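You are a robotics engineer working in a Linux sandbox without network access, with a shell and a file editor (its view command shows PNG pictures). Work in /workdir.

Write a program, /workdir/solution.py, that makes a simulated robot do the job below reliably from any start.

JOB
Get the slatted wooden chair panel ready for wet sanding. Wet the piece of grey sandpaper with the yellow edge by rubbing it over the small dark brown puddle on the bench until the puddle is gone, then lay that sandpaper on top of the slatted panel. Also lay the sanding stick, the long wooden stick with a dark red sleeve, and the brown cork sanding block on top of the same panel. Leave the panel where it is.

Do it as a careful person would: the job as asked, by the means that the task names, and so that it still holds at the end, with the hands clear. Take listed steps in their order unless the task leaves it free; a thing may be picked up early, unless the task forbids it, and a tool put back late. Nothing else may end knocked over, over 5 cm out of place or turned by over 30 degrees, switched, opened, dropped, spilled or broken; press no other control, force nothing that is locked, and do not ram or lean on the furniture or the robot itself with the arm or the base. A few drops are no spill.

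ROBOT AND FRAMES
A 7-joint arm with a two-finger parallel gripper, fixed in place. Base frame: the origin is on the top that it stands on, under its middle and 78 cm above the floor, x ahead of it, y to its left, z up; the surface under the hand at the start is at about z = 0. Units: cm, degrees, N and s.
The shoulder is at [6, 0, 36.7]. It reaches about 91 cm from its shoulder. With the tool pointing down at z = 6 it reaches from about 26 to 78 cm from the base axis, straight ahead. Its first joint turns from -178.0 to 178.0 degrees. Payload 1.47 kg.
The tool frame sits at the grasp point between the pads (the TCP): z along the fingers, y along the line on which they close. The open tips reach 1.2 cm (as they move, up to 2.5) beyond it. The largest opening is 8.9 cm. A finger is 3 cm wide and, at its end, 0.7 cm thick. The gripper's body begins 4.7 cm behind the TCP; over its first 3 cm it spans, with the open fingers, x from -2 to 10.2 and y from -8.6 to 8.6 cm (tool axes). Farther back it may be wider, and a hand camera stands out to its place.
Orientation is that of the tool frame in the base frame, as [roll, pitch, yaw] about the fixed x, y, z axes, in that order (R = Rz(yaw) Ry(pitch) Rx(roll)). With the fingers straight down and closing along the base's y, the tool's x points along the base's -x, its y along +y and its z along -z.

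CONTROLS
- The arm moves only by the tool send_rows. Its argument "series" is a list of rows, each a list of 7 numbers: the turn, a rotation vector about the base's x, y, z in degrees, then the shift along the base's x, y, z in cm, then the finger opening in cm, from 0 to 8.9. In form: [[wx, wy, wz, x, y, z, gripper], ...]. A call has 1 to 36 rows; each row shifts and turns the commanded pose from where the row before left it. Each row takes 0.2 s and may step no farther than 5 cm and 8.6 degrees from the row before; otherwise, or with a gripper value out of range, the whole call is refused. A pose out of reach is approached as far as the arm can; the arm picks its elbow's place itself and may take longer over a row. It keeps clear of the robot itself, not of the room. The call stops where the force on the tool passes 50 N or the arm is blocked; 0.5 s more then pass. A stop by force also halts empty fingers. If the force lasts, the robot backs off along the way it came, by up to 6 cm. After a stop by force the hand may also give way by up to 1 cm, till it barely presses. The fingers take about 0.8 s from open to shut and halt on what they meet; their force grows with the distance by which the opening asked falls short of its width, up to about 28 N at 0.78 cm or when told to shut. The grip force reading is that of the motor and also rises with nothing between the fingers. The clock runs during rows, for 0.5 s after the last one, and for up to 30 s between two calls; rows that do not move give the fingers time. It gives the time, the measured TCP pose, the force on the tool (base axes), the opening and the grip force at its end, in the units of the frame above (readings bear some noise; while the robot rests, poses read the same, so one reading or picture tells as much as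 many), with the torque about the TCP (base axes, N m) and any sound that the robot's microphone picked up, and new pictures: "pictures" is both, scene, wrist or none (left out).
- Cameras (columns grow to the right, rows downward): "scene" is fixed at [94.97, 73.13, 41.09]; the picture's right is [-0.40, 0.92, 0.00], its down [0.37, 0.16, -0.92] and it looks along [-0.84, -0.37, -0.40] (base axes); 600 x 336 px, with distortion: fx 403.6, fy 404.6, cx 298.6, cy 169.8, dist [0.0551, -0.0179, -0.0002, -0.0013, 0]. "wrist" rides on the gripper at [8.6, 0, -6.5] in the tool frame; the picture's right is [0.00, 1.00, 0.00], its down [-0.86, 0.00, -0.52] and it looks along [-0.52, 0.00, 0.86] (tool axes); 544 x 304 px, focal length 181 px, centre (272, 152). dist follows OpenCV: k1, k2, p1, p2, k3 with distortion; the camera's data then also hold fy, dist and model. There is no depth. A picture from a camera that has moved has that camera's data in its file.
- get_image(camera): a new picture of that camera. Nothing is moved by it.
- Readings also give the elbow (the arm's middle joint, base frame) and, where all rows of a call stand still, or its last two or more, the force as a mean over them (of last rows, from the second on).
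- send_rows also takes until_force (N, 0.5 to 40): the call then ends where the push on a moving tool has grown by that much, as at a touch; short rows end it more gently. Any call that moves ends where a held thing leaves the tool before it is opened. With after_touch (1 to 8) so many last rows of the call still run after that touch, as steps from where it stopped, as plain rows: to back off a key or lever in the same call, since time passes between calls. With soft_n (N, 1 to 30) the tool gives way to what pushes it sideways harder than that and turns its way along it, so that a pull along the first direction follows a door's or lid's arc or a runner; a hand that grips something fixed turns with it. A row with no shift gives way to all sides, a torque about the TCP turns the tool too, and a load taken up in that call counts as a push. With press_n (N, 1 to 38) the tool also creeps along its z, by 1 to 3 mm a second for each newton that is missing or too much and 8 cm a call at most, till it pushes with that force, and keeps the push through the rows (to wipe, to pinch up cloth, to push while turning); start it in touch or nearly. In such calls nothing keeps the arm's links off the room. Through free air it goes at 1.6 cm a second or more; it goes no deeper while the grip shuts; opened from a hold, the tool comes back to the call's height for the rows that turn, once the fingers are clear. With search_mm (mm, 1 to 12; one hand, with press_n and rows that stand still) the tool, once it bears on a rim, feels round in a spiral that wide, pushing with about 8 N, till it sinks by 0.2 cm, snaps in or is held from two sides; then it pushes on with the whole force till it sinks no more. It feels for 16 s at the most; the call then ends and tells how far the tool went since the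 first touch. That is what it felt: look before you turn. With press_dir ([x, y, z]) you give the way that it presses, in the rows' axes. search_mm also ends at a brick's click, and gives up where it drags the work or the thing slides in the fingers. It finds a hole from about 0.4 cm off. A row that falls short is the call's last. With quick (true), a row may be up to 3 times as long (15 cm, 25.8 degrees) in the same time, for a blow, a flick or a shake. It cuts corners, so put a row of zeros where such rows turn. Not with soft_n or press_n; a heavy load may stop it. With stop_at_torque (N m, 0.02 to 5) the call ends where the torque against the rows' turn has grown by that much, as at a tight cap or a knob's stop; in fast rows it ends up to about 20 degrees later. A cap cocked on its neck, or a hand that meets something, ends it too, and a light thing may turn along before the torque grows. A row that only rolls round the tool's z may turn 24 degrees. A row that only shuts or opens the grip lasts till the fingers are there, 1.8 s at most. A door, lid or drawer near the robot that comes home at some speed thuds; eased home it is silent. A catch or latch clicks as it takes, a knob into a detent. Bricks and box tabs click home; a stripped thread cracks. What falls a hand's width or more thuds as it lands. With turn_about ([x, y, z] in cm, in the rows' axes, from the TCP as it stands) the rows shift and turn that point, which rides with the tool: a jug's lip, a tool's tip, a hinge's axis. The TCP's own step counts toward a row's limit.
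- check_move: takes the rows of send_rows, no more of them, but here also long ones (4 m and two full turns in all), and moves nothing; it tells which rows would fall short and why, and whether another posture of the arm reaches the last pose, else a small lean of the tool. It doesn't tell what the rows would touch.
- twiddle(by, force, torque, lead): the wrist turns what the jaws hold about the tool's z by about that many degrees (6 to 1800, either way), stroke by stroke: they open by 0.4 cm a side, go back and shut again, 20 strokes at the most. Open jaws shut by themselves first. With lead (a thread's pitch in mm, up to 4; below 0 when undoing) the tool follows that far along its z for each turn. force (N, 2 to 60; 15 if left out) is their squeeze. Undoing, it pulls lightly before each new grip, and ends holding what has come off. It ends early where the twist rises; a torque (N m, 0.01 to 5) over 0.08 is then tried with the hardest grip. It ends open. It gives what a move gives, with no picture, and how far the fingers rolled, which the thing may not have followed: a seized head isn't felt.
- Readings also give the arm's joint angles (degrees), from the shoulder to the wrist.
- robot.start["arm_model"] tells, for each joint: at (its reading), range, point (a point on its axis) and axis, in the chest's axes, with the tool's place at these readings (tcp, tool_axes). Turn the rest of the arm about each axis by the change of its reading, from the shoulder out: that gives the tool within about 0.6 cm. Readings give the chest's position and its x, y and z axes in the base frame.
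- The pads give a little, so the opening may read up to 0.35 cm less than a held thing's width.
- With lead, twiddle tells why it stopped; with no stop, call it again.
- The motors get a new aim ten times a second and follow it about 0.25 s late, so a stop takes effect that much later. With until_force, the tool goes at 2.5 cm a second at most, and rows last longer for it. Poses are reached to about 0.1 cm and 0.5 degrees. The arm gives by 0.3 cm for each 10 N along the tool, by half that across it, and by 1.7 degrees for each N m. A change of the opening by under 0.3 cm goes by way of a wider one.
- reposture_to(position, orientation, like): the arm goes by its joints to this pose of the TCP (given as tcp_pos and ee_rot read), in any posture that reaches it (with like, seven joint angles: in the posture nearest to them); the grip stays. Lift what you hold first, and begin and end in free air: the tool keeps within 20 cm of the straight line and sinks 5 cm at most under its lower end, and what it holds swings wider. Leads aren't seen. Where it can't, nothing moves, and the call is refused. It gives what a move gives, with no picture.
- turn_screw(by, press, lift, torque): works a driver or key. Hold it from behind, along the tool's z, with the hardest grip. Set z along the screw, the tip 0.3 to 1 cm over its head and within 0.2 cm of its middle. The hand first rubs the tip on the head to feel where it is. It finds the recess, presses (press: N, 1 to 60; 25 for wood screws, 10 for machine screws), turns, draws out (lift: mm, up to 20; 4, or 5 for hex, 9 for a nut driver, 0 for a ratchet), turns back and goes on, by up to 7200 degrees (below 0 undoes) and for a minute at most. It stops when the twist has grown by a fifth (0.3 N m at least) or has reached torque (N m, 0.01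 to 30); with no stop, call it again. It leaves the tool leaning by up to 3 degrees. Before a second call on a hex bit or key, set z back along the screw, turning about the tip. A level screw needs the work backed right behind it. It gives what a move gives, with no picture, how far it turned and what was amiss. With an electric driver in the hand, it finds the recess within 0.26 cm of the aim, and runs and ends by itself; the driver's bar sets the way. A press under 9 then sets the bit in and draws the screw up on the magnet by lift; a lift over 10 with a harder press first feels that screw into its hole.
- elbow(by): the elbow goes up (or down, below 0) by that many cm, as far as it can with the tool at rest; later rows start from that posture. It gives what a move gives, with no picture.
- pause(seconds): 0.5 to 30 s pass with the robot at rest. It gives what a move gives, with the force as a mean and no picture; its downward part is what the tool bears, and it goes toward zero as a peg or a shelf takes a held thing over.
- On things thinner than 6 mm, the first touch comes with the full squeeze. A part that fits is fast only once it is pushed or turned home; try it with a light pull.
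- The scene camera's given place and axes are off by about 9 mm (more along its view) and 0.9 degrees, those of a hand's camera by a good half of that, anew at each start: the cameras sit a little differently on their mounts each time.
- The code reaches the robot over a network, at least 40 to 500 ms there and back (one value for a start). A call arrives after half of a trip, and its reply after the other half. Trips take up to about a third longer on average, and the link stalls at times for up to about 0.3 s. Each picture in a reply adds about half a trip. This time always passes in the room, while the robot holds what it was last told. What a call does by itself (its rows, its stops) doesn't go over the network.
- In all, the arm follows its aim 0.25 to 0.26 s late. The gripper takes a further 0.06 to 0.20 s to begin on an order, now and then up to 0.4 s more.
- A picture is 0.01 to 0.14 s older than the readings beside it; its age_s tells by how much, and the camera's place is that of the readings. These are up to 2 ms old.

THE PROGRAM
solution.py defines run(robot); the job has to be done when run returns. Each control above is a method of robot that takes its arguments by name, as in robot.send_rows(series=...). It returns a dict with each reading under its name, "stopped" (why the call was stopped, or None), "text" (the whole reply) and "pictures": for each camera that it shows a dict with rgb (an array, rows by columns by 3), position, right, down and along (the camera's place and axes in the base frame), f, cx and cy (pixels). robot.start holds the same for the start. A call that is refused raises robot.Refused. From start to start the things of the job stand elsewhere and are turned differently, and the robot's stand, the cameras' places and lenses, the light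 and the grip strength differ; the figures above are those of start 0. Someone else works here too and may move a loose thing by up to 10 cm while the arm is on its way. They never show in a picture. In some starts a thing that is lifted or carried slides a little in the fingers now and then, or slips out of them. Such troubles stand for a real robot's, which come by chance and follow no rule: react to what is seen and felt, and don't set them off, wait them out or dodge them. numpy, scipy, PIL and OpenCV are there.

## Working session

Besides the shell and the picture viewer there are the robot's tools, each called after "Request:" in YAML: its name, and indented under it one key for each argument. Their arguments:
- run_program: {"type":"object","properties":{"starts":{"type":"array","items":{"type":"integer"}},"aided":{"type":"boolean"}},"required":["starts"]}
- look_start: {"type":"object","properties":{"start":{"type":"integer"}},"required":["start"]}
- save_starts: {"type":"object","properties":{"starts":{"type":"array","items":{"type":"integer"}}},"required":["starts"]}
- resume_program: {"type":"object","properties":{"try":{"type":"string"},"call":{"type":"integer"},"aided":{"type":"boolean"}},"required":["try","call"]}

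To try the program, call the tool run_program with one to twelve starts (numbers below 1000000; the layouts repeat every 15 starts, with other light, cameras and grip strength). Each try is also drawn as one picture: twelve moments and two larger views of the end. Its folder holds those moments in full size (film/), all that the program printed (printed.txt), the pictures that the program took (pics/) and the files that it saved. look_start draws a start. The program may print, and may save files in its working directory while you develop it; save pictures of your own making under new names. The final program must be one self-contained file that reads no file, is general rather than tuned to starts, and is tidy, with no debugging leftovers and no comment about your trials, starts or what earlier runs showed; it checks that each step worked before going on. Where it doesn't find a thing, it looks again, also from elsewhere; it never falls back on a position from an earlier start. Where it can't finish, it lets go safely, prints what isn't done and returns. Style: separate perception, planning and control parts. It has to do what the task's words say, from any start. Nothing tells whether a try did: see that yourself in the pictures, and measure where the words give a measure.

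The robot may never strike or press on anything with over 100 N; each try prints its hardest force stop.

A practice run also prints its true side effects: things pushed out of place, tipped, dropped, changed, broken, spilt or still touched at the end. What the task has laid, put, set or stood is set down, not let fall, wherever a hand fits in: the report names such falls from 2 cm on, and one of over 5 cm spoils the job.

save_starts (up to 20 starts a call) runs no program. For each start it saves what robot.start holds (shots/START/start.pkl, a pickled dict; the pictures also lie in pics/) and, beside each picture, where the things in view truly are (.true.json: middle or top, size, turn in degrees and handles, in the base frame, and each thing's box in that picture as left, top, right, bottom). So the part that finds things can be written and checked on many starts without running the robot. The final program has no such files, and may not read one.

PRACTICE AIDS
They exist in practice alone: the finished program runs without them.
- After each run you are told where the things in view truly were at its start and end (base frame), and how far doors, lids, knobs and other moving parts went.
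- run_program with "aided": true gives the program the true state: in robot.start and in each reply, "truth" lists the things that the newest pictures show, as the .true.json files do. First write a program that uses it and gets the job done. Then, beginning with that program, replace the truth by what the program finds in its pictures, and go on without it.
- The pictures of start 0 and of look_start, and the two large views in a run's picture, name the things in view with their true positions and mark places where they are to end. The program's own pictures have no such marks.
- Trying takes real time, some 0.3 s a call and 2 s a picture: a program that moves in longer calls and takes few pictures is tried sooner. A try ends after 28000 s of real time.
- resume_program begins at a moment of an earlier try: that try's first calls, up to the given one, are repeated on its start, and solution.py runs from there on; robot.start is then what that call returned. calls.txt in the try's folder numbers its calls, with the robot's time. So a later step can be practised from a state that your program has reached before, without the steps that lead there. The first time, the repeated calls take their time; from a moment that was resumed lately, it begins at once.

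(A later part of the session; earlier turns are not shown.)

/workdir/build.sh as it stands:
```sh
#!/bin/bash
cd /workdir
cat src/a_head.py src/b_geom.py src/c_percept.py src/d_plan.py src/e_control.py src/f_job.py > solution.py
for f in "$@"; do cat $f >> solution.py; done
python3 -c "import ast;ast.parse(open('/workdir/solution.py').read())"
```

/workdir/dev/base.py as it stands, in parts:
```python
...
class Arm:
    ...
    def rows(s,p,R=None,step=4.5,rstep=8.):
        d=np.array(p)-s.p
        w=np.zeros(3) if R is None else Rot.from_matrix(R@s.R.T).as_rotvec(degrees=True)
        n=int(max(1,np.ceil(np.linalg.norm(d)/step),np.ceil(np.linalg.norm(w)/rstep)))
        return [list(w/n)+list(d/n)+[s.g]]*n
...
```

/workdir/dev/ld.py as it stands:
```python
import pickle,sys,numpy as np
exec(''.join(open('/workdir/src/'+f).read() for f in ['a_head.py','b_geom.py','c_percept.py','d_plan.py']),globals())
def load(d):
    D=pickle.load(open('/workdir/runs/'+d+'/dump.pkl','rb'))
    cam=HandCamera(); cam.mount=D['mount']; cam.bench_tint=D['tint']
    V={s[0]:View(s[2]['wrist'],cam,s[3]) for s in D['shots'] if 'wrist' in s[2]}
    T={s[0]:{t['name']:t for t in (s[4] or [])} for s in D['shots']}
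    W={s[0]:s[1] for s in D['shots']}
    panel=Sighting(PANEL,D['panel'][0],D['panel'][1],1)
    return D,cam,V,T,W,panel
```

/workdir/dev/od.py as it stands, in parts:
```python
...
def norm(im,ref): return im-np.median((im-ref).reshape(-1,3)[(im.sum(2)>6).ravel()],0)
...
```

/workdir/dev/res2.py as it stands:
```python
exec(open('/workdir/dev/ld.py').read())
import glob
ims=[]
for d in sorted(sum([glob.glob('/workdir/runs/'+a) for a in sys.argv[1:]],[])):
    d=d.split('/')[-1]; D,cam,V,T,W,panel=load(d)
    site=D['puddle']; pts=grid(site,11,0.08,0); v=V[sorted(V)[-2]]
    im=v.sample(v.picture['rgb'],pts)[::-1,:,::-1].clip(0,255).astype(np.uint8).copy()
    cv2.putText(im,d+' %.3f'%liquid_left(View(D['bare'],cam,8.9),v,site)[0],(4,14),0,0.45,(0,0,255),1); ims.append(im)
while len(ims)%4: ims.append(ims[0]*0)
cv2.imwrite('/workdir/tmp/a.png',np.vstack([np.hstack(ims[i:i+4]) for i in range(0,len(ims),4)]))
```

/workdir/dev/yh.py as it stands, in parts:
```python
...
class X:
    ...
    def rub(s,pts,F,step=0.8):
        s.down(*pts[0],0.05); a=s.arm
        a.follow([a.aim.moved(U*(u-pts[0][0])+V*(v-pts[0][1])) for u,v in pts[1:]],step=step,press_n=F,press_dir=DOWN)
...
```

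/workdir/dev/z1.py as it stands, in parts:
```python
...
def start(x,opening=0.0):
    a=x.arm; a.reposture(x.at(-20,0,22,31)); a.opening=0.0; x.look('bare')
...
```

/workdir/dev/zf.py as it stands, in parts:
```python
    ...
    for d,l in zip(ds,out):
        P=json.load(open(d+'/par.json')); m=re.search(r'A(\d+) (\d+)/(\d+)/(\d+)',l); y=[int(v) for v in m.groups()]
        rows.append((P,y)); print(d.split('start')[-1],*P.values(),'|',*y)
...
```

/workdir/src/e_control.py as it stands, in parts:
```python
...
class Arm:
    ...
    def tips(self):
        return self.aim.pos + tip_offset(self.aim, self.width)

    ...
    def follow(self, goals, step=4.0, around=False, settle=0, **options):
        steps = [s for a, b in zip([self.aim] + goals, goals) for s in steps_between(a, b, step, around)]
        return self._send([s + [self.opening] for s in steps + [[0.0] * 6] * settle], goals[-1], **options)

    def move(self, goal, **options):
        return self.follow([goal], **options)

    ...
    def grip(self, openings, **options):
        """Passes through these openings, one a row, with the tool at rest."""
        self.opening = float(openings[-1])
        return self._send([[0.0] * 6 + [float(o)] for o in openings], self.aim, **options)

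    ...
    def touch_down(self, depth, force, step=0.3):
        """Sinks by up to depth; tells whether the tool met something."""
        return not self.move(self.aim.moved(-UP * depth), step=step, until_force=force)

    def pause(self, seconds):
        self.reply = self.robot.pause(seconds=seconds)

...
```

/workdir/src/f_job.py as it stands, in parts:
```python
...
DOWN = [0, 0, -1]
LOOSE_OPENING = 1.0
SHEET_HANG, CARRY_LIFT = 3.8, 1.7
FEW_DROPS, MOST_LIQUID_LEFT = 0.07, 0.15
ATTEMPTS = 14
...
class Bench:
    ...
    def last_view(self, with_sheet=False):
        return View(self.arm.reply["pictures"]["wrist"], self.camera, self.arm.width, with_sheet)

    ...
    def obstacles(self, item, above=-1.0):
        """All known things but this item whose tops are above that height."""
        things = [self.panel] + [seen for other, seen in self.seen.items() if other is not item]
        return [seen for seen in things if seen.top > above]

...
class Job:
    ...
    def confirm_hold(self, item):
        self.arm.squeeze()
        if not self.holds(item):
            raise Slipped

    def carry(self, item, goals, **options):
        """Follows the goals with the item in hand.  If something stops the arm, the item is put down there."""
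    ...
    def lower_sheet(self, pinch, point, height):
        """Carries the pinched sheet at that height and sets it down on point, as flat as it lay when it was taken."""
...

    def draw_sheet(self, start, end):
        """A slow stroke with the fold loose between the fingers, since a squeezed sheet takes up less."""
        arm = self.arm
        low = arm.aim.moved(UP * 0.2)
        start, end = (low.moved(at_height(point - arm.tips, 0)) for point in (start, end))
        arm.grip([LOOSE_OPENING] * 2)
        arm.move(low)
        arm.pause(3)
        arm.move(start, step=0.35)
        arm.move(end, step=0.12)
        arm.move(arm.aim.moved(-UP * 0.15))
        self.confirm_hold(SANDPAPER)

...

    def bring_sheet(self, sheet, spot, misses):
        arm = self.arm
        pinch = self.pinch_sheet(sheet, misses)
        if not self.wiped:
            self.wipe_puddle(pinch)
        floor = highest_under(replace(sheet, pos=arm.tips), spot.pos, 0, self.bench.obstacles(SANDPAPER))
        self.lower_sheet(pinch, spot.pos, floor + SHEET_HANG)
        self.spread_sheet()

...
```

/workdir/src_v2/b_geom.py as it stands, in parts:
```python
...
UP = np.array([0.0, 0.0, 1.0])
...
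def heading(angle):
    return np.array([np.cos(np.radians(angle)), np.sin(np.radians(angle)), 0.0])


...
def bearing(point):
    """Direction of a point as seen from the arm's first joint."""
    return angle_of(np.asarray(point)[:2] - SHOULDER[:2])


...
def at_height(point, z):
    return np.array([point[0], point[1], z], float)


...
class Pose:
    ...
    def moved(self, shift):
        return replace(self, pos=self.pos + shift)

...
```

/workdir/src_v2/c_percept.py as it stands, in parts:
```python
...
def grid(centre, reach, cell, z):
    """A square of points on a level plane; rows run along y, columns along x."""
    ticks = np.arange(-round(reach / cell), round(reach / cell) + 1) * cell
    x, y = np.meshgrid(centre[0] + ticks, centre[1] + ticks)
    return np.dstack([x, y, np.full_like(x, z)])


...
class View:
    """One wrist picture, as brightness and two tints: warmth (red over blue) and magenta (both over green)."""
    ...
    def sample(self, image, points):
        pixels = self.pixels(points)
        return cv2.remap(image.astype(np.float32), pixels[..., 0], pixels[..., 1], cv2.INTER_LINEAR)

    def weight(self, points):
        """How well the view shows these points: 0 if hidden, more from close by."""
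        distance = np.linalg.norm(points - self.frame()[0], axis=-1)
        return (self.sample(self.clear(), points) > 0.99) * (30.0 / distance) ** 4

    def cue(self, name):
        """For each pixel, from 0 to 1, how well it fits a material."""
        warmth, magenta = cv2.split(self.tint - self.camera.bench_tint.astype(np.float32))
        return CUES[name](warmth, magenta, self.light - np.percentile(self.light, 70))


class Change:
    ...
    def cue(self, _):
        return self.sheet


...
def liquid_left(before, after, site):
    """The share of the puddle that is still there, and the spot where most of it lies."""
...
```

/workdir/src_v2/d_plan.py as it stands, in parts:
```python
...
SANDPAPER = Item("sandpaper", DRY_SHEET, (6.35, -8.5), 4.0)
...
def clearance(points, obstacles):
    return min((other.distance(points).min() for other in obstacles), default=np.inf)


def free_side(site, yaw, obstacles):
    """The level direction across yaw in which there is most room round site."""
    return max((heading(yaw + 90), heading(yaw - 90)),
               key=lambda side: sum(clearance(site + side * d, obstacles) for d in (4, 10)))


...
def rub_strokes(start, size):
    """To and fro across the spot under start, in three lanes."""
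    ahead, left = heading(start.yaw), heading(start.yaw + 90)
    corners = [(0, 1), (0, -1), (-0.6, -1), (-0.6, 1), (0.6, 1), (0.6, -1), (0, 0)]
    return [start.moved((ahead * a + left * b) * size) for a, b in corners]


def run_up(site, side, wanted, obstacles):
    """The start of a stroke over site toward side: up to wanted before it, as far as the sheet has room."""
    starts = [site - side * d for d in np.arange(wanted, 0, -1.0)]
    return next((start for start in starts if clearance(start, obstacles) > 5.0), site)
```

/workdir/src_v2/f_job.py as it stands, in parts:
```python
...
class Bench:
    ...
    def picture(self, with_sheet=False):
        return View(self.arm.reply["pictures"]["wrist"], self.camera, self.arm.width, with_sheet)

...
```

```bash
cd /workdir; rm -rf src_v3; cp -r src src_v3; python3 - <<'EOF'
import re
p='src/f_job.py'; s=open(p).read()
a=s.index('    def draw_sheet(self, start, end):'); b=s.index('    def bring_sheet(')
s=s[:a]+'''    def rub(self, pinch, centre, side):
        """Rubs to and fro over centre and draws the sheet off slowly toward side.

        Meanwhile the fold sits loose between the fingers, since a squeezed sheet takes up less.
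        """
        arm = self.arm
        self.lower_sheet(pinch, centre, max(arm.tips[2], 3.0))
        self.bench.sheet_wet = True
        arm.grip([0.0] * 5, press_n=2, press_dir=DOWN)
        low, high = arm.aim.moved(UP * 0.1), arm.aim.moved(UP * 0.35)
        arm.grip([LOOSE_OPENING] * 2)
        arm.follow(rub_strokes(low, 2.5) + [high], step=0.45)
        arm.pause(3)
        arm.move(high.moved(-side * run_up(centre, side, self.bench.obstacles(SANDPAPER))), step=0.35)
        arm.follow([high.moved(side * 10), low.moved(side * 10 - UP * 0.05)], step=0.15)
        self.confirm_hold(SANDPAPER)

    def wipe_puddle(self, pinch):
        """Rubs the puddle and looks at the result, then goes over what is left for as long as that helps."""
        arm, bench = self.arm, self.bench
        site = rest = bench.puddle.pos
        side = free_side(site, bearing(site), bench.obstacles(SANDPAPER))
        for _ in range(4):
            self.rub(pinch, rest, side)
            lifted = arm.aim.moved(UP * 4)
            beside = lifted.moved(at_height(site - arm.tips, 0) + side * 11 - heading(lifted.yaw) * 2)
            self.carry(SANDPAPER, [lifted, beside], step=2.0, settle=1, pictures="wrist")
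            before = self.liquid
            self.liquid, rest = liquid_left(bench.bare_view, bench.last_view(with_sheet=True), site)
            if self.liquid < FEW_DROPS or before - 0.01 < self.liquid < MOST_LIQUID_LEFT:
                break
        self.wiped = True

'''+s[b:]
s=s.replace('FEW_DROPS, MOST_LIQUID_LEFT = 0.07, 0.15','FEW_DROPS, MOST_LIQUID_LEFT = 0.08, 0.15')
open(p,'w').write(s)
p='src/d_plan.py'; s=open(p).read()
a=s.index('def run_up(')
s=s[:a]+'''def run_up(site, side, obstacles):
    """How far before site a stroke toward side can begin, so that the sheet has room."""
    return next((d for d in range(5, 0, -1) if clearance(site - side * d, obstacles) > 5.0), 0)

'''
open(p,'w').write(s)
EOF
tail -8 src/d_plan.py; ./build.sh dev/hook.py
```

```text
    corners = [(0, 1), (0, -1), (-0.6, -1), (-0.6, 1), (0.6, 1), (0.6, -1), (0, 0)]
    return [start.moved((ahead * a + left * b) * size) for a, b in corners]


def run_up(site, side, obstacles):
    """How far before site a stroke toward side can begin, so that the sheet has room."""
    return next((d for d in range(5, 0, -1) if clearance(site - side * d, obstacles) > 5.0), 0)
```

Request:
run_program:
  starts: [45,46,47,48,49,50,51,52,53,54,55,56]
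  aided: true

```text
start 45: the program ran to its end; ended at 256 s after 94 calls; force stops 0; side effects: none; picture: runs/037_start45/film.png
truly, at the start (base frame, cm): grey sandpaper middle [49.0, 63.6, 0.2], its own corners [[51.4, 70.0, 0.4], [44.2, 67.3, 0.2], [46.9, 57.9, 1.1], [54.2, 59.6, 0.0]], 100% lying open; slatted chair panel middle [10.0, 45.8, 1.4], turned 92.0 degrees; sanding stick middle [35.3, 51.8, 1.4], turned -82.0 degrees; sanding block middle [39.9, 16.6, 1.5], turned -8.0 degrees; crumpled sandpaper scrap middle [66.6, 40.9, 0.4], its own corners [[67.4, 42.3, 0.1], [65.0, 41.5, 0.0], [65.7, 39.3, 0.0], [68.0, 40.5, 0.1]], 100% lying open; crumpled paper scrap middle [69.4, 45.5, 0.6], its own corners [[69.1, 48.9, 0.3], [65.9, 46.7, 0.4], [69.8, 42.0, 0.0], [73.3, 44.9, 0.1]], 100% lying open
truly, at the end (base frame, cm): grey sandpaper middle [1.4, 53.1, 3.3], its own corners [[-1.3, 59.3, 4.0], [-3.6, 52.0, 2.7], [3.4, 47.5, 3.6], [7.2, 53.8, 2.9]], 91% lying open; slatted chair panel middle [10.0, 45.8, 1.4], turned 92.0 degrees; sanding stick middle [12.4, 46.2, 4.1], turned -88.0 degrees; sanding block middle [20.4, 39.9, 4.2], turned 92.0 degrees
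Done.
left0.015

start 46: the program ran to its end; ended at 251 s after 94 calls; force stops 0; side effects: none; picture: runs/037_start46/film.png
truly, at the start (base frame, cm): grey sandpaper middle [49.0, 63.6, 0.2], its own corners [[51.4, 70.0, 0.4], [44.2, 67.3, 0.2], [46.9, 57.9, 1.1], [54.2, 59.6, 0.0]], 100% lying open; slatted chair panel middle [10.0, 45.8, 1.4], turned 92.0 degrees; sanding stick middle [36.2, 50.7, 1.4], turned -80.0 degrees; sanding block middle [39.0, 19.6, 1.5], turned -146.0 degrees; glossy amber crest board middle [-33.8, 59.6, 4.1], turned 109.0 degrees
truly, at the end (base frame, cm): grey sandpaper middle [1.3, 52.8, 3.3], its own corners [[-1.3, 59.0, 3.8], [-3.9, 51.8, 2.7], [3.2, 47.1, 3.7], [7.0, 53.4, 3.1]], 92% lying open; slatted chair panel middle [10.0, 45.8, 1.4], turned 92.0 degrees; sanding stick middle [12.3, 46.0, 4.1], turned -88.0 degrees; sanding block middle [20.6, 40.0, 4.2], turned -88.0 degrees
Done.
left0.006

start 47: the program ran to its end; ended at 239 s after 94 calls; force stops 0; side effects: none; picture: runs/037_start47/film.png
truly, at the start (base frame, cm): grey sandpaper middle [54.0, 63.6, 0.2], its own corners [[56.4, 70.0, 0.4], [49.2, 67.3, 0.2], [51.9, 57.9, 1.1], [59.2, 59.6, 0.0]], 100% lying open; slatted chair panel middle [15.0, 45.8, 1.4], turned 92.0 degrees; sanding stick middle [37.9, 56.2, 1.4], turned 87.0 degrees; sanding block middle [41.8, 24.1, 1.5], turned 117.0 degrees
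truly, at the end (base frame, cm): grey sandpaper middle [6.5, 53.3, 3.4], its own corners [[4.5, 59.7, 4.1], [1.3, 52.8, 2.7], [7.9, 47.5, 3.4], [12.2, 53.7, 2.7]], 93% lying open; slatted chair panel middle [15.0, 45.8, 1.4], turned 92.0 degrees; sanding stick middle [17.0, 45.2, 4.1], turned 92.0 degrees; sanding block middle [25.4, 39.9, 4.2], turned 92.0 degrees
Done.
left0.014

start 48: the program ran to its end; ended at 234 s after 94 calls; force stops 0; side effects: none; picture: runs/037_start48/film.png
truly, at the start (base frame, cm): grey sandpaper middle [54.0, 63.6, 0.2], its own corners [[56.4, 70.0, 0.4], [49.2, 67.3, 0.2], [51.9, 57.9, 1.1], [59.2, 59.6, 0.0]], 100% lying open; slatted chair panel middle [15.0, 45.8, 1.4], turned 92.0 degrees; sanding stick middle [40.5, 48.0, 1.4], turned 93.0 degrees; sanding block middle [42.4, 16.9, 1.5], turned -100.0 degrees
truly, at the end (base frame, cm): grey sandpaper middle [6.0, 53.4, 3.3], its own corners [[3.7, 59.7, 4.0], [0.7, 52.6, 2.9], [7.7, 47.6, 3.5], [11.8, 53.7, 3.1]], 93% lying open; slatted chair panel middle [15.0, 45.8, 1.4], turned 92.0 degrees; sanding stick middle [17.3, 45.2, 4.1], turned 92.0 degrees; sanding block middle [25.5, 39.8, 4.2], turned -88.0 degrees
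Done.
left0.003

start 49: the program ran to its end; ended at 252 s after 93 calls; force stops 0; side effects: none; picture: runs/037_start49/film.png
truly, at the start (base frame, cm): grey sandpaper middle [59.0, 63.6, 0.2], its own corners [[61.4, 70.0, 0.4], [54.2, 67.3, 0.2], [56.9, 57.9, 1.1], [64.2, 59.6, 0.0]], 100% lying open; slatted chair panel middle [20.0, 45.8, 1.4], turned 92.0 degrees; sanding stick middle [46.2, 50.7, 1.4], turned -80.0 degrees; sanding block middle [49.0, 23.3, 1.5], turned -46.0 degrees; glossy amber crest board middle [-23.8, 59.6, 4.1], turned 109.0 degrees
truly, at the end (base frame, cm): grey sandpaper middle [10.8, 52.9, 3.1], its own corners [[8.5, 59.2, 2.7], [5.5, 52.1, 2.7], [11.7, 47.1, 3.1], [16.9, 52.7, 2.8]], 100% lying open; slatted chair panel middle [20.0, 45.8, 1.4], turned 92.0 degrees; sanding stick middle [22.1, 45.8, 4.1], turned -88.0 degrees; sanding block middle [30.1, 39.8, 4.2], turned 92.0 degrees
Done.
left0.002

start 50: the program ran to its end; ended at 271 s after 96 calls; force stops 0; side effects: none; picture: runs/037_start50/film.png
truly, at the start (base frame, cm): grey sandpaper middle [59.0, 63.6, 0.2], its own corners [[61.4, 70.0, 0.4], [54.2, 67.3, 0.2], [56.9, 57.9, 1.1], [64.2, 59.6, 0.0]], 100% lying open; slatted chair panel middle [20.0, 45.8, 1.4], turned 92.0 degrees; sanding stick middle [48.5, 53.3, 1.4], turned 101.0 degrees; sanding block middle [52.9, 24.0, 1.5], turned 154.0 degrees
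truly, at the end (base frame, cm): grey sandpaper middle [11.9, 52.7, 3.2], its own corners [[9.3, 58.8, 4.0], [6.8, 51.6, 2.8], [12.5, 47.1, 3.3], [17.6, 52.6, 2.8]], 90% lying open; slatted chair panel middle [20.0, 45.8, 1.4], turned 92.0 degrees; sanding stick middle [22.0, 45.1, 4.1], turned 92.0 degrees; sanding block middle [30.4, 39.7, 4.2], turned -88.0 degrees
Done.
left0.004

start 51: the program ran to its end; ended at 267 s after 93 calls; force stops 0; side effects: none; picture: runs/037_start51/film.png
truly, at the start (base frame, cm): grey sandpaper middle [54.0, 63.6, 0.2], its own corners [[56.4, 70.0, 0.4], [49.2, 67.3, 0.2], [51.9, 57.9, 1.1], [59.2, 59.6, 0.0]], 100% lying open; slatted chair panel middle [15.0, 45.8, 1.4], turned 92.0 degrees; sanding stick middle [41.0, 48.1, 1.4], turned 100.0 degrees; sanding block middle [40.3, 21.0, 1.5], turned -122.0 degrees
truly, at the end (base frame, cm): grey sandpaper middle [6.2, 53.2, 3.3], its own corners [[4.2, 59.5, 4.1], [1.1, 52.6, 2.7], [7.5, 47.4, 3.1], [12.1, 53.5, 2.8]], 95% lying open; slatted chair panel middle [15.0, 45.8, 1.4], turned 92.0 degrees; sanding stick middle [17.2, 45.3, 4.1], turned 92.0 degrees; sanding block middle [25.2, 40.0, 4.2], turned -88.0 degrees
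Done.
left0.011

start 52: the program ran to its end; ended at 252 s after 96 calls; force stops 0; side effects: none; picture: runs/037_start52/film.png
truly, at the start (base frame, cm): grey sandpaper middle [49.0, 63.6, 0.2], its own corners [[51.4, 70.0, 0.4], [44.2, 67.3, 0.2], [46.9, 57.9, 1.1], [54.2, 59.6, 0.0]], 100% lying open; slatted chair panel middle [10.0, 45.8, 1.4], turned 92.0 degrees; sanding stick middle [33.6, 50.9, 1.4], turned -85.0 degrees; sanding block middle [42.7, 24.6, 1.5], turned 69.0 degrees; crumpled sandpaper scrap middle [66.6, 40.9, 0.4], its own corners [[67.4, 42.3, 0.1], [65.0, 41.5, 0.0], [65.7, 39.3, 0.0], [68.0, 40.5, 0.1]], 100% lying open; crumpled paper scrap middle [69.4, 45.5, 0.6], its own corners [[69.1, 48.9, 0.3], [65.9, 46.7, 0.4], [69.8, 42.0, 0.0], [73.3, 44.9, 0.1]], 100% lying open
truly, at the end (base frame, cm): grey sandpaper middle [0.9, 53.3, 3.2], its own corners [[-1.0, 59.7, 4.0], [-4.6, 53.1, 2.7], [2.7, 47.4, 3.1], [6.9, 53.7, 3.4]], 100% lying open; slatted chair panel middle [10.0, 45.8, 1.4], turned 92.0 degrees; sanding stick middle [12.1, 46.2, 4.1], turned -87.0 degrees; sanding block middle [20.4, 40.0, 4.2], turned 92.0 degrees
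Done.
left0.011

start 53: the program ran to its end; ended at 260 s after 94 calls; force stops 0; side effects: none; picture: runs/037_start53/film.png
truly, at the start (base frame, cm): grey sandpaper middle [62.0, 28.0, 0.2], its own corners [[68.2, 30.9, 0.4], [61.2, 34.1, 0.2], [56.4, 25.5, 1.1], [62.8, 21.5, 0.0]], 100% lying open; slatted chair panel middle [21.7, 43.0, 1.4], turned 47.0 degrees; sanding stick middle [48.5, 28.5, 1.4], turned 51.0 degrees; sanding block middle [24.5, 8.0, 1.5], turned -93.0 degrees; crumpled sandpaper scrap middle [58.3, -0.4, 0.4], its own corners [[59.9, 0.0, 0.1], [57.7, 1.1, 0.0], [56.6, -0.9, 0.0], [59.1, -1.8, 0.1]], 100% lying open; crumpled paper scrap middle [63.6, 0.9, 0.6], its own corners [[65.8, 3.4, 0.3], [61.9, 4.2, 0.4], [61.4, -2.0, 0.0], [66.0, -2.4, 0.1]], 100% lying open
truly, at the end (base frame, cm): grey sandpaper middle [21.4, 54.5, 3.6], its own corners [[23.8, 60.5, 5.0], [17.3, 57.2, 2.8], [19.2, 48.9, 4.0], [25.9, 52.0, 2.7]], 81% lying open; slatted chair panel middle [21.7, 43.0, 1.4], turned 47.0 degrees; sanding stick middle [22.9, 41.0, 4.1], turned 47.0 degrees; sanding block middle [25.1, 31.5, 4.2], turned -133.0 degrees
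Done.
left0.010

start 54: the program ran to its end; ended at 260 s after 105 calls; force stops 0; side effects: none; picture: runs/037_start54/film.png
truly, at the start (base frame, cm): grey sandpaper middle [54.0, 63.6, 0.2], its own corners [[56.4, 70.0, 0.4], [49.2, 67.3, 0.2], [51.9, 57.9, 1.1], [59.2, 59.6, 0.0]], 100% lying open; slatted chair panel middle [15.0, 45.8, 1.4], turned 92.0 degrees; sanding stick middle [41.2, 50.7, 1.4], turned -80.0 degrees; sanding block middle [38.8, 19.3, 1.5], turned 96.0 degrees
truly, at the end (base frame, cm): grey sandpaper middle [6.7, 53.7, 3.4], its own corners [[5.0, 59.9, 4.9], [1.5, 53.4, 2.7], [8.3, 47.9, 3.0], [12.5, 54.4, 2.7]], 93% lying open; slatted chair panel middle [15.0, 45.8, 1.4], turned 92.0 degrees; sanding stick middle [17.0, 45.9, 4.1], turned -88.0 degrees; sanding block middle [25.7, 39.9, 4.2], turned 92.0 degrees
Done.
left0.013 bring_tool:Slipped@60

start 55: the program ran to its end; ended at 254 s after 94 calls; force stops 0; side effects: none; picture: runs/037_start55/film.png
truly, at the start (base frame, cm): grey sandpaper middle [49.0, 63.6, 0.2], its own corners [[51.4, 70.0, 0.4], [44.2, 67.3, 0.2], [46.9, 57.9, 1.1], [54.2, 59.6, 0.0]], 100% lying open; slatted chair panel middle [10.0, 45.8, 1.4], turned 92.0 degrees; sanding stick middle [32.0, 47.1, 1.4], turned -92.0 degrees; sanding block middle [43.1, 20.0, 1.5], turned -119.0 degrees; crumpled sandpaper scrap middle [66.6, 40.9, 0.4], its own corners [[67.4, 42.3, 0.1], [65.0, 41.5, 0.0], [65.7, 39.3, 0.0], [68.0, 40.5, 0.1]], 100% lying open; crumpled paper scrap middle [69.4, 45.5, 0.6], its own corners [[69.1, 48.9, 0.3], [65.9, 46.7, 0.4], [69.8, 42.0, 0.0], [73.3, 44.9, 0.1]], 100% lying open
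truly, at the end (base frame, cm): grey sandpaper middle [2.5, 53.5, 3.3], its own corners [[0.0, 59.8, 3.8], [-2.7, 52.7, 2.7], [4.2, 47.8, 3.3], [8.3, 54.0, 3.3]], 94% lying open; slatted chair panel middle [10.0, 45.8, 1.4], turned 92.0 degrees; sanding stick middle [12.2, 46.3, 4.1], turned -88.0 degrees; sanding block middle [20.6, 39.9, 4.2], turned -88.0 degrees
Done.
left0.010

start 56: the program ran to its end; ended at 228 s after 96 calls; force stops 0; side effects: none; picture: runs/037_start56/film.png
truly, at the start (base frame, cm): grey sandpaper middle [49.0, 63.6, 0.2], its own corners [[51.4, 70.0, 0.4], [44.2, 67.3, 0.2], [46.9, 57.9, 1.1], [54.2, 59.6, 0.0]], 100% lying open; slatted chair panel middle [10.0, 45.8, 1.4], turned 92.0 degrees; sanding stick middle [34.7, 51.6, 1.4], turned 90.0 degrees; sanding block middle [41.2, 25.5, 1.5], turned -149.0 degrees
truly, at the end (base frame, cm): grey sandpaper middle [0.6, 53.3, 3.2], its own corners [[-1.6, 59.7, 3.8], [-4.8, 52.7, 2.7], [2.4, 47.5, 3.2], [6.6, 53.8, 3.1]], 99% lying open; slatted chair panel middle [10.0, 45.8, 1.4], turned 92.0 degrees; sanding stick middle [12.2, 45.2, 4.1], turned 92.0 degrees; sanding block middle [20.4, 40.1, 4.2], turned -88.0 degrees
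Done.
left0.005
```

```bash
cd /workdir; python3 dev/res2.py '037_*'
```

```text
(no output)
```

View /workdir/tmp/a.png

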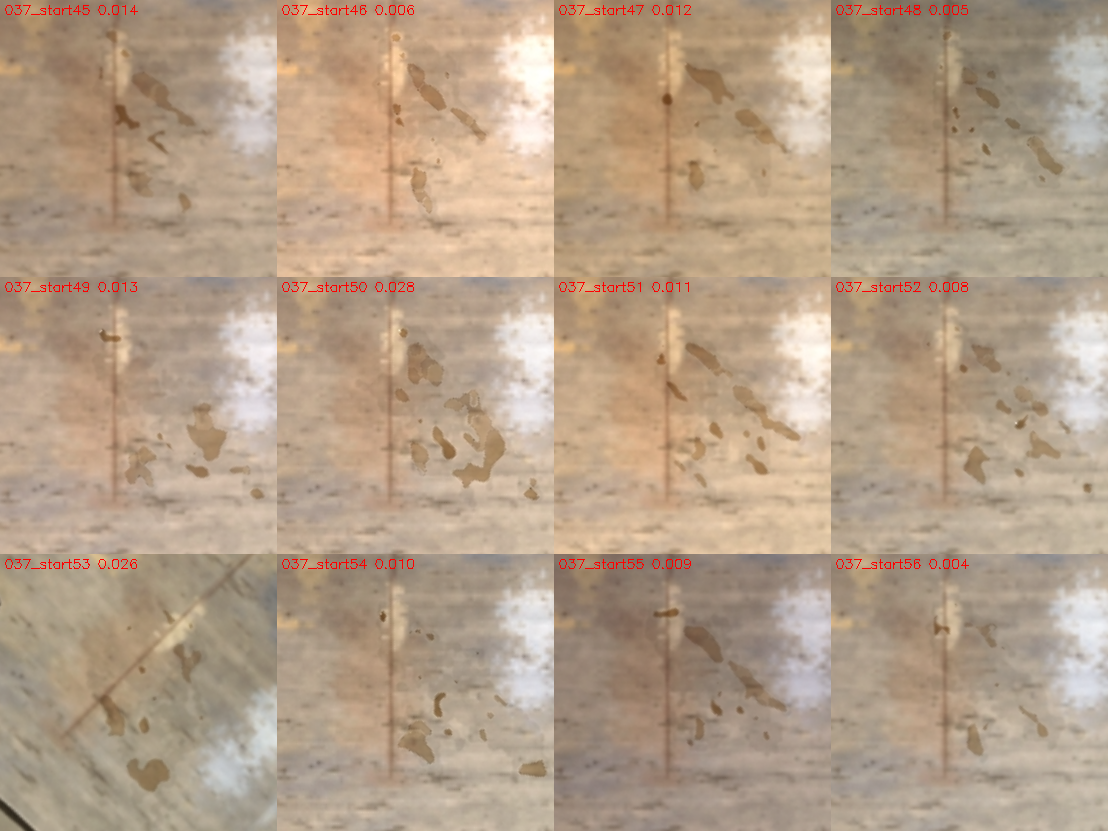

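```bash
cd /workdir; cat dev/yb.py; cat dev/ld.py; cat dev/res3.py
```

```text
exec(open('/workdir/dev/ld.py').read())
import glob,os,re
def lin(x): 
    x=x/255.; return np.where(x<0.04045,x/12.92,((np.abs(x)+.055)/1.055)**2.4)
cam=HandCamera(); SITE=np.array([51.9,52.0,0.]); C=0.1; YAW=bearing(SITE)
uu,vv=np.meshgrid(np.arange(7,-6,-C),np.arange(7.5,-7.5,-C),indexing='ij')
pts=SITE+heading(YAW)*uu[...,None]+heading(YAW+90)*vv[...,None]
cells=[]
for d in sorted(glob.glob('/workdir/runs/%s_*'%sys.argv[1]),key=lambda d:int(re.findall(r'start(\d+)',d)[0])):
    if not os.path.exists(d+'/shots.pkl'): continue
    S=pickle.load(open(d+'/shots.pkl','rb')); name=open(d+'/variant.txt').read().split()[0]
    Vw=[View(p,cam,w) for t,p,w in S]; L=[np.log(lin(v.sample(v.picture['rgb'],pts))+1e-3).astype(np.float32) for v in Vw]
    w0=L[0][...,0]-L[0][...,2]; pud=(w0-np.median(w0)>1.1)&(np.hypot(uu,vv)<5); full=np.percentile((w0-np.median(w0))[pud],60)
    paper=(pts[...,1]>56.8)&(pts[...,0]<56)&(pts[...,0]>42)
    bad=ndimage.binary_dilation(pud,iterations=4)|paper
    B=cv2.inpaint(np.clip(w0*100+100,0,255).astype(np.uint8),bad.astype(np.uint8),8,cv2.INPAINT_TELEA)/100.-1
    line=name; g0=L[0][...,1]; G0=cv2.inpaint(np.clip(g0*50+250,0,255).astype(np.uint8),bad.astype(np.uint8),8,cv2.INPAINT_TELEA)/50.
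    for (t,p,w),v,l in list(zip(S,Vw,L))[1:]:
        M=(v.weight(pts)>0)&(l[...,1]>np.median(l[...,1])-1.6)&(pts[...,0]>39)
        dd=l[...,0]-l[...,2]-B; dd-=np.median(dd[M]); dd=cv2.GaussianBlur(dd,(0,0),0.7)*2.4/full
        dk=G0-l[...,1]; dk-=np.median(dk[M]); m=ndimage.binary_opening((dd>0.28)&(dk>0.27)&M&(uu>-5.5),iterations=1); lab,n=ndimage.label(m); P=[]
        for j in range(1,n+1):
            top=np.percentile(dd[lab==j],75)
            if top>0.38: P.append((dd[lab==j].sum()*C*C/top*1.08,top))
        pc=[100*sum(a*max(q-c,0) for a,q in P)/(pud.sum()*C*C*(2.4-c)) for c in (0,.3,.45)]
        line+=' | %s w%.2f A%.0f %.0f/%.0f/%.0f'%(t,w,sum(a for a,q in P),*pc)
        im=v.sample(v.picture['rgb'],pts)[...,::-1]; im=(im*170/np.median(im[...,1])).clip(0,255).astype(np.uint8).copy()
        cv2.putText(im,'%s %s %.0f'%(name,t,pc[1]),(4,14),0,0.5,(0,0,255),1); cells.append(im)
    print(line)
n=int(os.environ.get("N",7))
while len(cells)%n: cells.append(cells[0]*0)
cv2.imwrite('/workdir/tmp/a.png',np.vstack([np.hstack(cells[i:i+n]) for i in range(0,len(cells),n)]))
import pickle,sys,numpy as np
exec(''.join(open('/workdir/src/'+f).read() for f in ['a_head.py','b_geom.py','c_percept.py','d_plan.py']),globals())
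def load(d):
    D=pickle.load(open('/workdir/runs/'+d+'/dump.pkl','rb'))
    cam=HandCamera(); cam.mount=D['mount']; cam.bench_tint=D['tint']
    V={s[0]:View(s[2]['wrist'],cam,s[3]) for s in D['shots'] if 'wrist' in s[2]}
    T={s[0]:{t['name']:t for t in (s[4] or [])} for s in D['shots']}
    W={s[0]:s[1] for s in D['shots']}
    panel=Sighting(PANEL,D['panel'][0],D['panel'][1],1)
    return D,cam,V,T,W,panel
exec(open('/workdir/dev/ld.py').read())
import glob
rows=[]
for d in sorted(sum([glob.glob('/workdir/runs/'+a) for a in sys.argv[1:]],[])):
    d=d.split('/')[-1]; D,cam,V,T,W,panel=load(d)
    site=D['puddle']; pts=grid(site,11,0.075,0); b=View(D['bare'],cam,8.9)
    vs=[b]+[V[n] for n in sorted(V) if 'wipe_puddle' in W[n]]+[V[sorted(V)[-2]]]
    ims=[]
    for v in vs:
        im=v.sample(v.picture['rgb'],pts)[::-1,:,::-1].clip(0,255).astype(np.uint8).copy()
        cv2.putText(im,d,(4,14),0,0.45,(0,0,255),1); ims.append(im)
    rows.append(ims)
n=max(map(len,rows))
cv2.imwrite('/workdir/tmp/a.png',np.vstack([np.hstack(r+[r[0]*0]*(n-len(r))) for r in rows]))
```

```bash
cd /workdir; cat > dev/res4.py <<'EOF'
exec(open('/workdir/dev/ld.py').read())
import glob,os,re,json
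def lin(x):
    x=x/255.; return np.where(x<0.04045,x/12.92,((np.abs(x)+.055)/1.055)**2.4)
C=0.1; cells=[]; rows=[]
for d in sorted(sum([glob.glob('/workdir/runs/'+a) for a in sys.argv[1:]],[]),key=lambda d:int(re.findall(r'start(\d+)',d)[0])):
    n=d.split('/')[-1]; D,cam,V,T,W,panel=load(n); site=D['puddle']; pts=grid(site+[2,-2,0],10,C,0); r=np.linalg.norm(pts-site,axis=-1)
    b=View(D['bare'],cam,8.9); v=V[sorted(V)[-2]]
    L=[np.log(lin(q.sample(q.picture['rgb'],pts))+1e-3).astype(np.float32) for q in (b,v)]
    w0=L[0][...,0]-L[0][...,2]; pud=(w0-np.median(w0)>1.1)&(r<5); full=np.percentile((w0-np.median(w0))[pud],60)
    paper=ndimage.binary_dilation(b.sample(b.cue('blue'),pts)>0.8,iterations=6)&(r>4)
    bad=ndimage.binary_dilation(pud,iterations=4)|paper
    B=cv2.inpaint(np.clip(w0*100+100,0,255).astype(np.uint8),bad.astype(np.uint8),8,cv2.INPAINT_TELEA)/100.-1
    g0=L[0][...,1]; G0=cv2.inpaint(np.clip(g0*50+250,0,255).astype(np.uint8),bad.astype(np.uint8),8,cv2.INPAINT_TELEA)/50.
    l=L[1]; M=(v.weight(pts)>0)&(b.weight(pts)>0)&~paper
    dd=l[...,0]-l[...,2]-B; dd-=np.median(dd[M]); dd=cv2.GaussianBlur(dd,(0,0),0.7)*2.4/full
    dk=G0-l[...,1]; dk-=np.median(dk[M]); m=ndimage.binary_opening((dd>0.22)&(dk>0.2)&M,iterations=1); lab,k=ndimage.label(m); P=[]
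    for j in range(1,k+1):
        top=np.percentile(dd[lab==j],75)
        if top>0.3: P.append((dd[lab==j].sum()*C*C/top*1.08,top))
        else: m[lab==j]=0
    y=[sum(a for a,q in P)]+[100*sum(a*max(q-c,0) for a,q in P)/(pud.sum()*C*C*(2.4-c)) for c in (0,.3,.45)]
    par=json.load(open(d+'/par.json')) if os.path.exists(d+'/par.json') else {}
    rows.append((par,y)); print(n,*par.values(),'| pud %.0f A%.0f %.0f/%.1f/%.1f'%(pud.sum()*C*C,*y))
    im=v.sample(v.picture['rgb'],pts)[...,::-1]; im=(im*170/np.median(im[...,1])).clip(0,255).astype(np.uint8)
    if os.environ.get('M'): im[m&~ndimage.binary_erosion(m)]=(255,0,0)
    im=im[::-1].copy(); cv2.putText(im,'%s %.0f'%(n[9:],y[1]),(4,14),0,0.5,(0,0,255),1); cells.append(im)
print('mean',np.mean([r[1] for r in rows],0).round(1))
for k in rows[0][0]:
    lv=sorted({r[0][k] for r in rows})
    if len(lv)>1: print(k,'  '.join('%s: %s'%(v,np.mean([r[1] for r in rows if r[0][k]==v],0).round(1)) for v in lv))
while len(cells)%6: cells.append(cells[0]*0)
cv2.imwrite('/workdir/tmp/a.png',np.vstack([np.hstack(cells[i:i+6]) for i in range(0,len(cells),6)]))
EOF
python3 dev/res4.py '027_*' | tail -1; M=1 python3 dev/res4.py '037_*'
```

```text
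mean [ 9.4 13.3  5.6  1.7]
037_start45 | pud 14 A12 15/5.1/1.7
037_start46 | pud 14 A10 12/3.7/0.1
037_start47 | pud 14 A11 15/6.1/0.8
037_start48 | pud 14 A7 9/2.6/0.1
037_start49 | pud 14 A14 18/6.6/1.4
037_start50 | pud 14 A24 31/12.5/3.8
037_start51 | pud 14 A14 20/8.6/2.3
037_start52 | pud 14 A13 16/5.5/1.1
037_start53 | pud 14 A12 17/7.7/2.8
037_start54 | pud 14 A9 13/6.6/2.6
037_start55 | pud 14 A12 16/6.8/1.8
037_start56 | pud 14 A4 6/2.4/0.5
mean [11.7 15.8  6.2  1.6]
```

View /workdir/tmp/a.png

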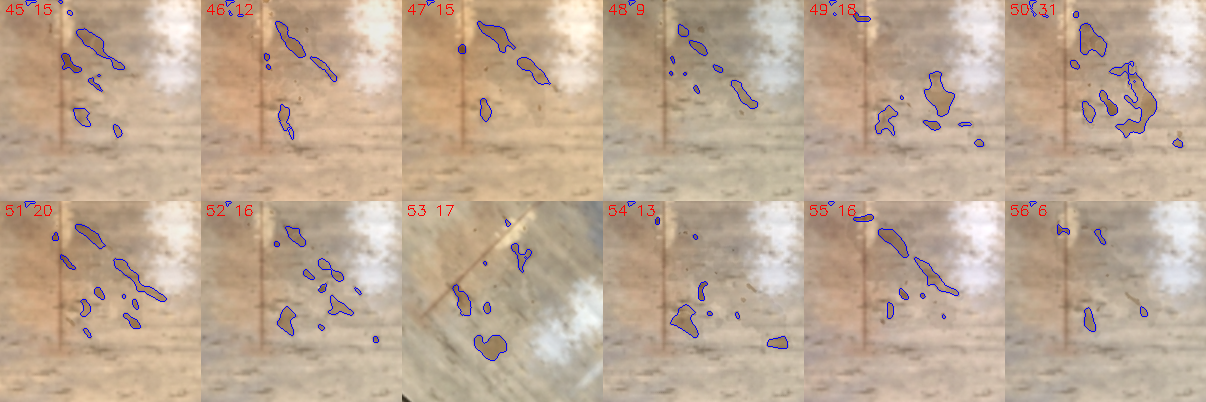

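```bash
cd /workdir; cat > dev/w1.py <<'EOF'

import json, os, re
G_=[1,1,-1,1,1,1,-1,-1,-1,1,-1]
PB=[G_[-k:]+G_[:-k] for k in range(11)]+[[-1]*11]
PB=PB+[[-a for a in r] for r in PB]
LEV=dict(rstep=(0.25,0.5),size=(2.5,3.3),rz=(0.1,0.35),soak=(3,7),step=(0.08,0.2),z=(0.25,0.5),ustep=(0.15,0.35),op=(1.0,2.0),reps=(1,2),v0=(4,6))
class _Enough(Exception): pass
def _rub(self,pinch,centre,side):
    k=int(re.findall(r'start(\d+)',os.getcwd())[0])//15
    P={n:L[s>0] for (n,L),s in zip(LEV.items(),PB[k%24])}; json.dump(P,open('par.json','w'))
    arm=self.arm
    self.lower_sheet(pinch, centre, max(arm.tips[2], 3.0))
    arm.grip([0.0] * 5, press_n=2, press_dir=DOWN)
    floor=arm.aim; low, high = floor.moved(UP * P['rz']), floor.moved(UP * P['z'])
    arm.grip([P['op']] * 2)
    arm.follow([low]+rub_strokes(low, P['size'])*P['reps'] + [high], step=P['rstep'])
    arm.pause(P['soak'])
    arm.move(high.moved(-side * P['v0']), step=P['ustep'])
    arm.follow([high.moved(side * 10), floor.moved(side * 10 + UP * 0.05)], step=P['step'])
    self.confirm_hold(SANDPAPER)
    arm.move(arm.aim.moved(UP*4+side*6)); arm.touch_down(5,2); arm.grip([4]*3); arm.move(arm.aim.moved(UP*5),step=1)
    raise _Enough
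Job.rub=_rub
_run0=run
def run(robot):
    try: _run0(robot)
    except _Enough: pass
EOF
./build.sh dev/w1.py dev/hook.py; python3 -c "print([15*k+2 for k in range(24,48)])"
```

```text
[362, 377, 392, 407, 422, 437, 452, 467, 482, 497, 512, 527, 542, 557, 572, 587, 602, 617, 632, 647, 662, 677, 692, 707]
```

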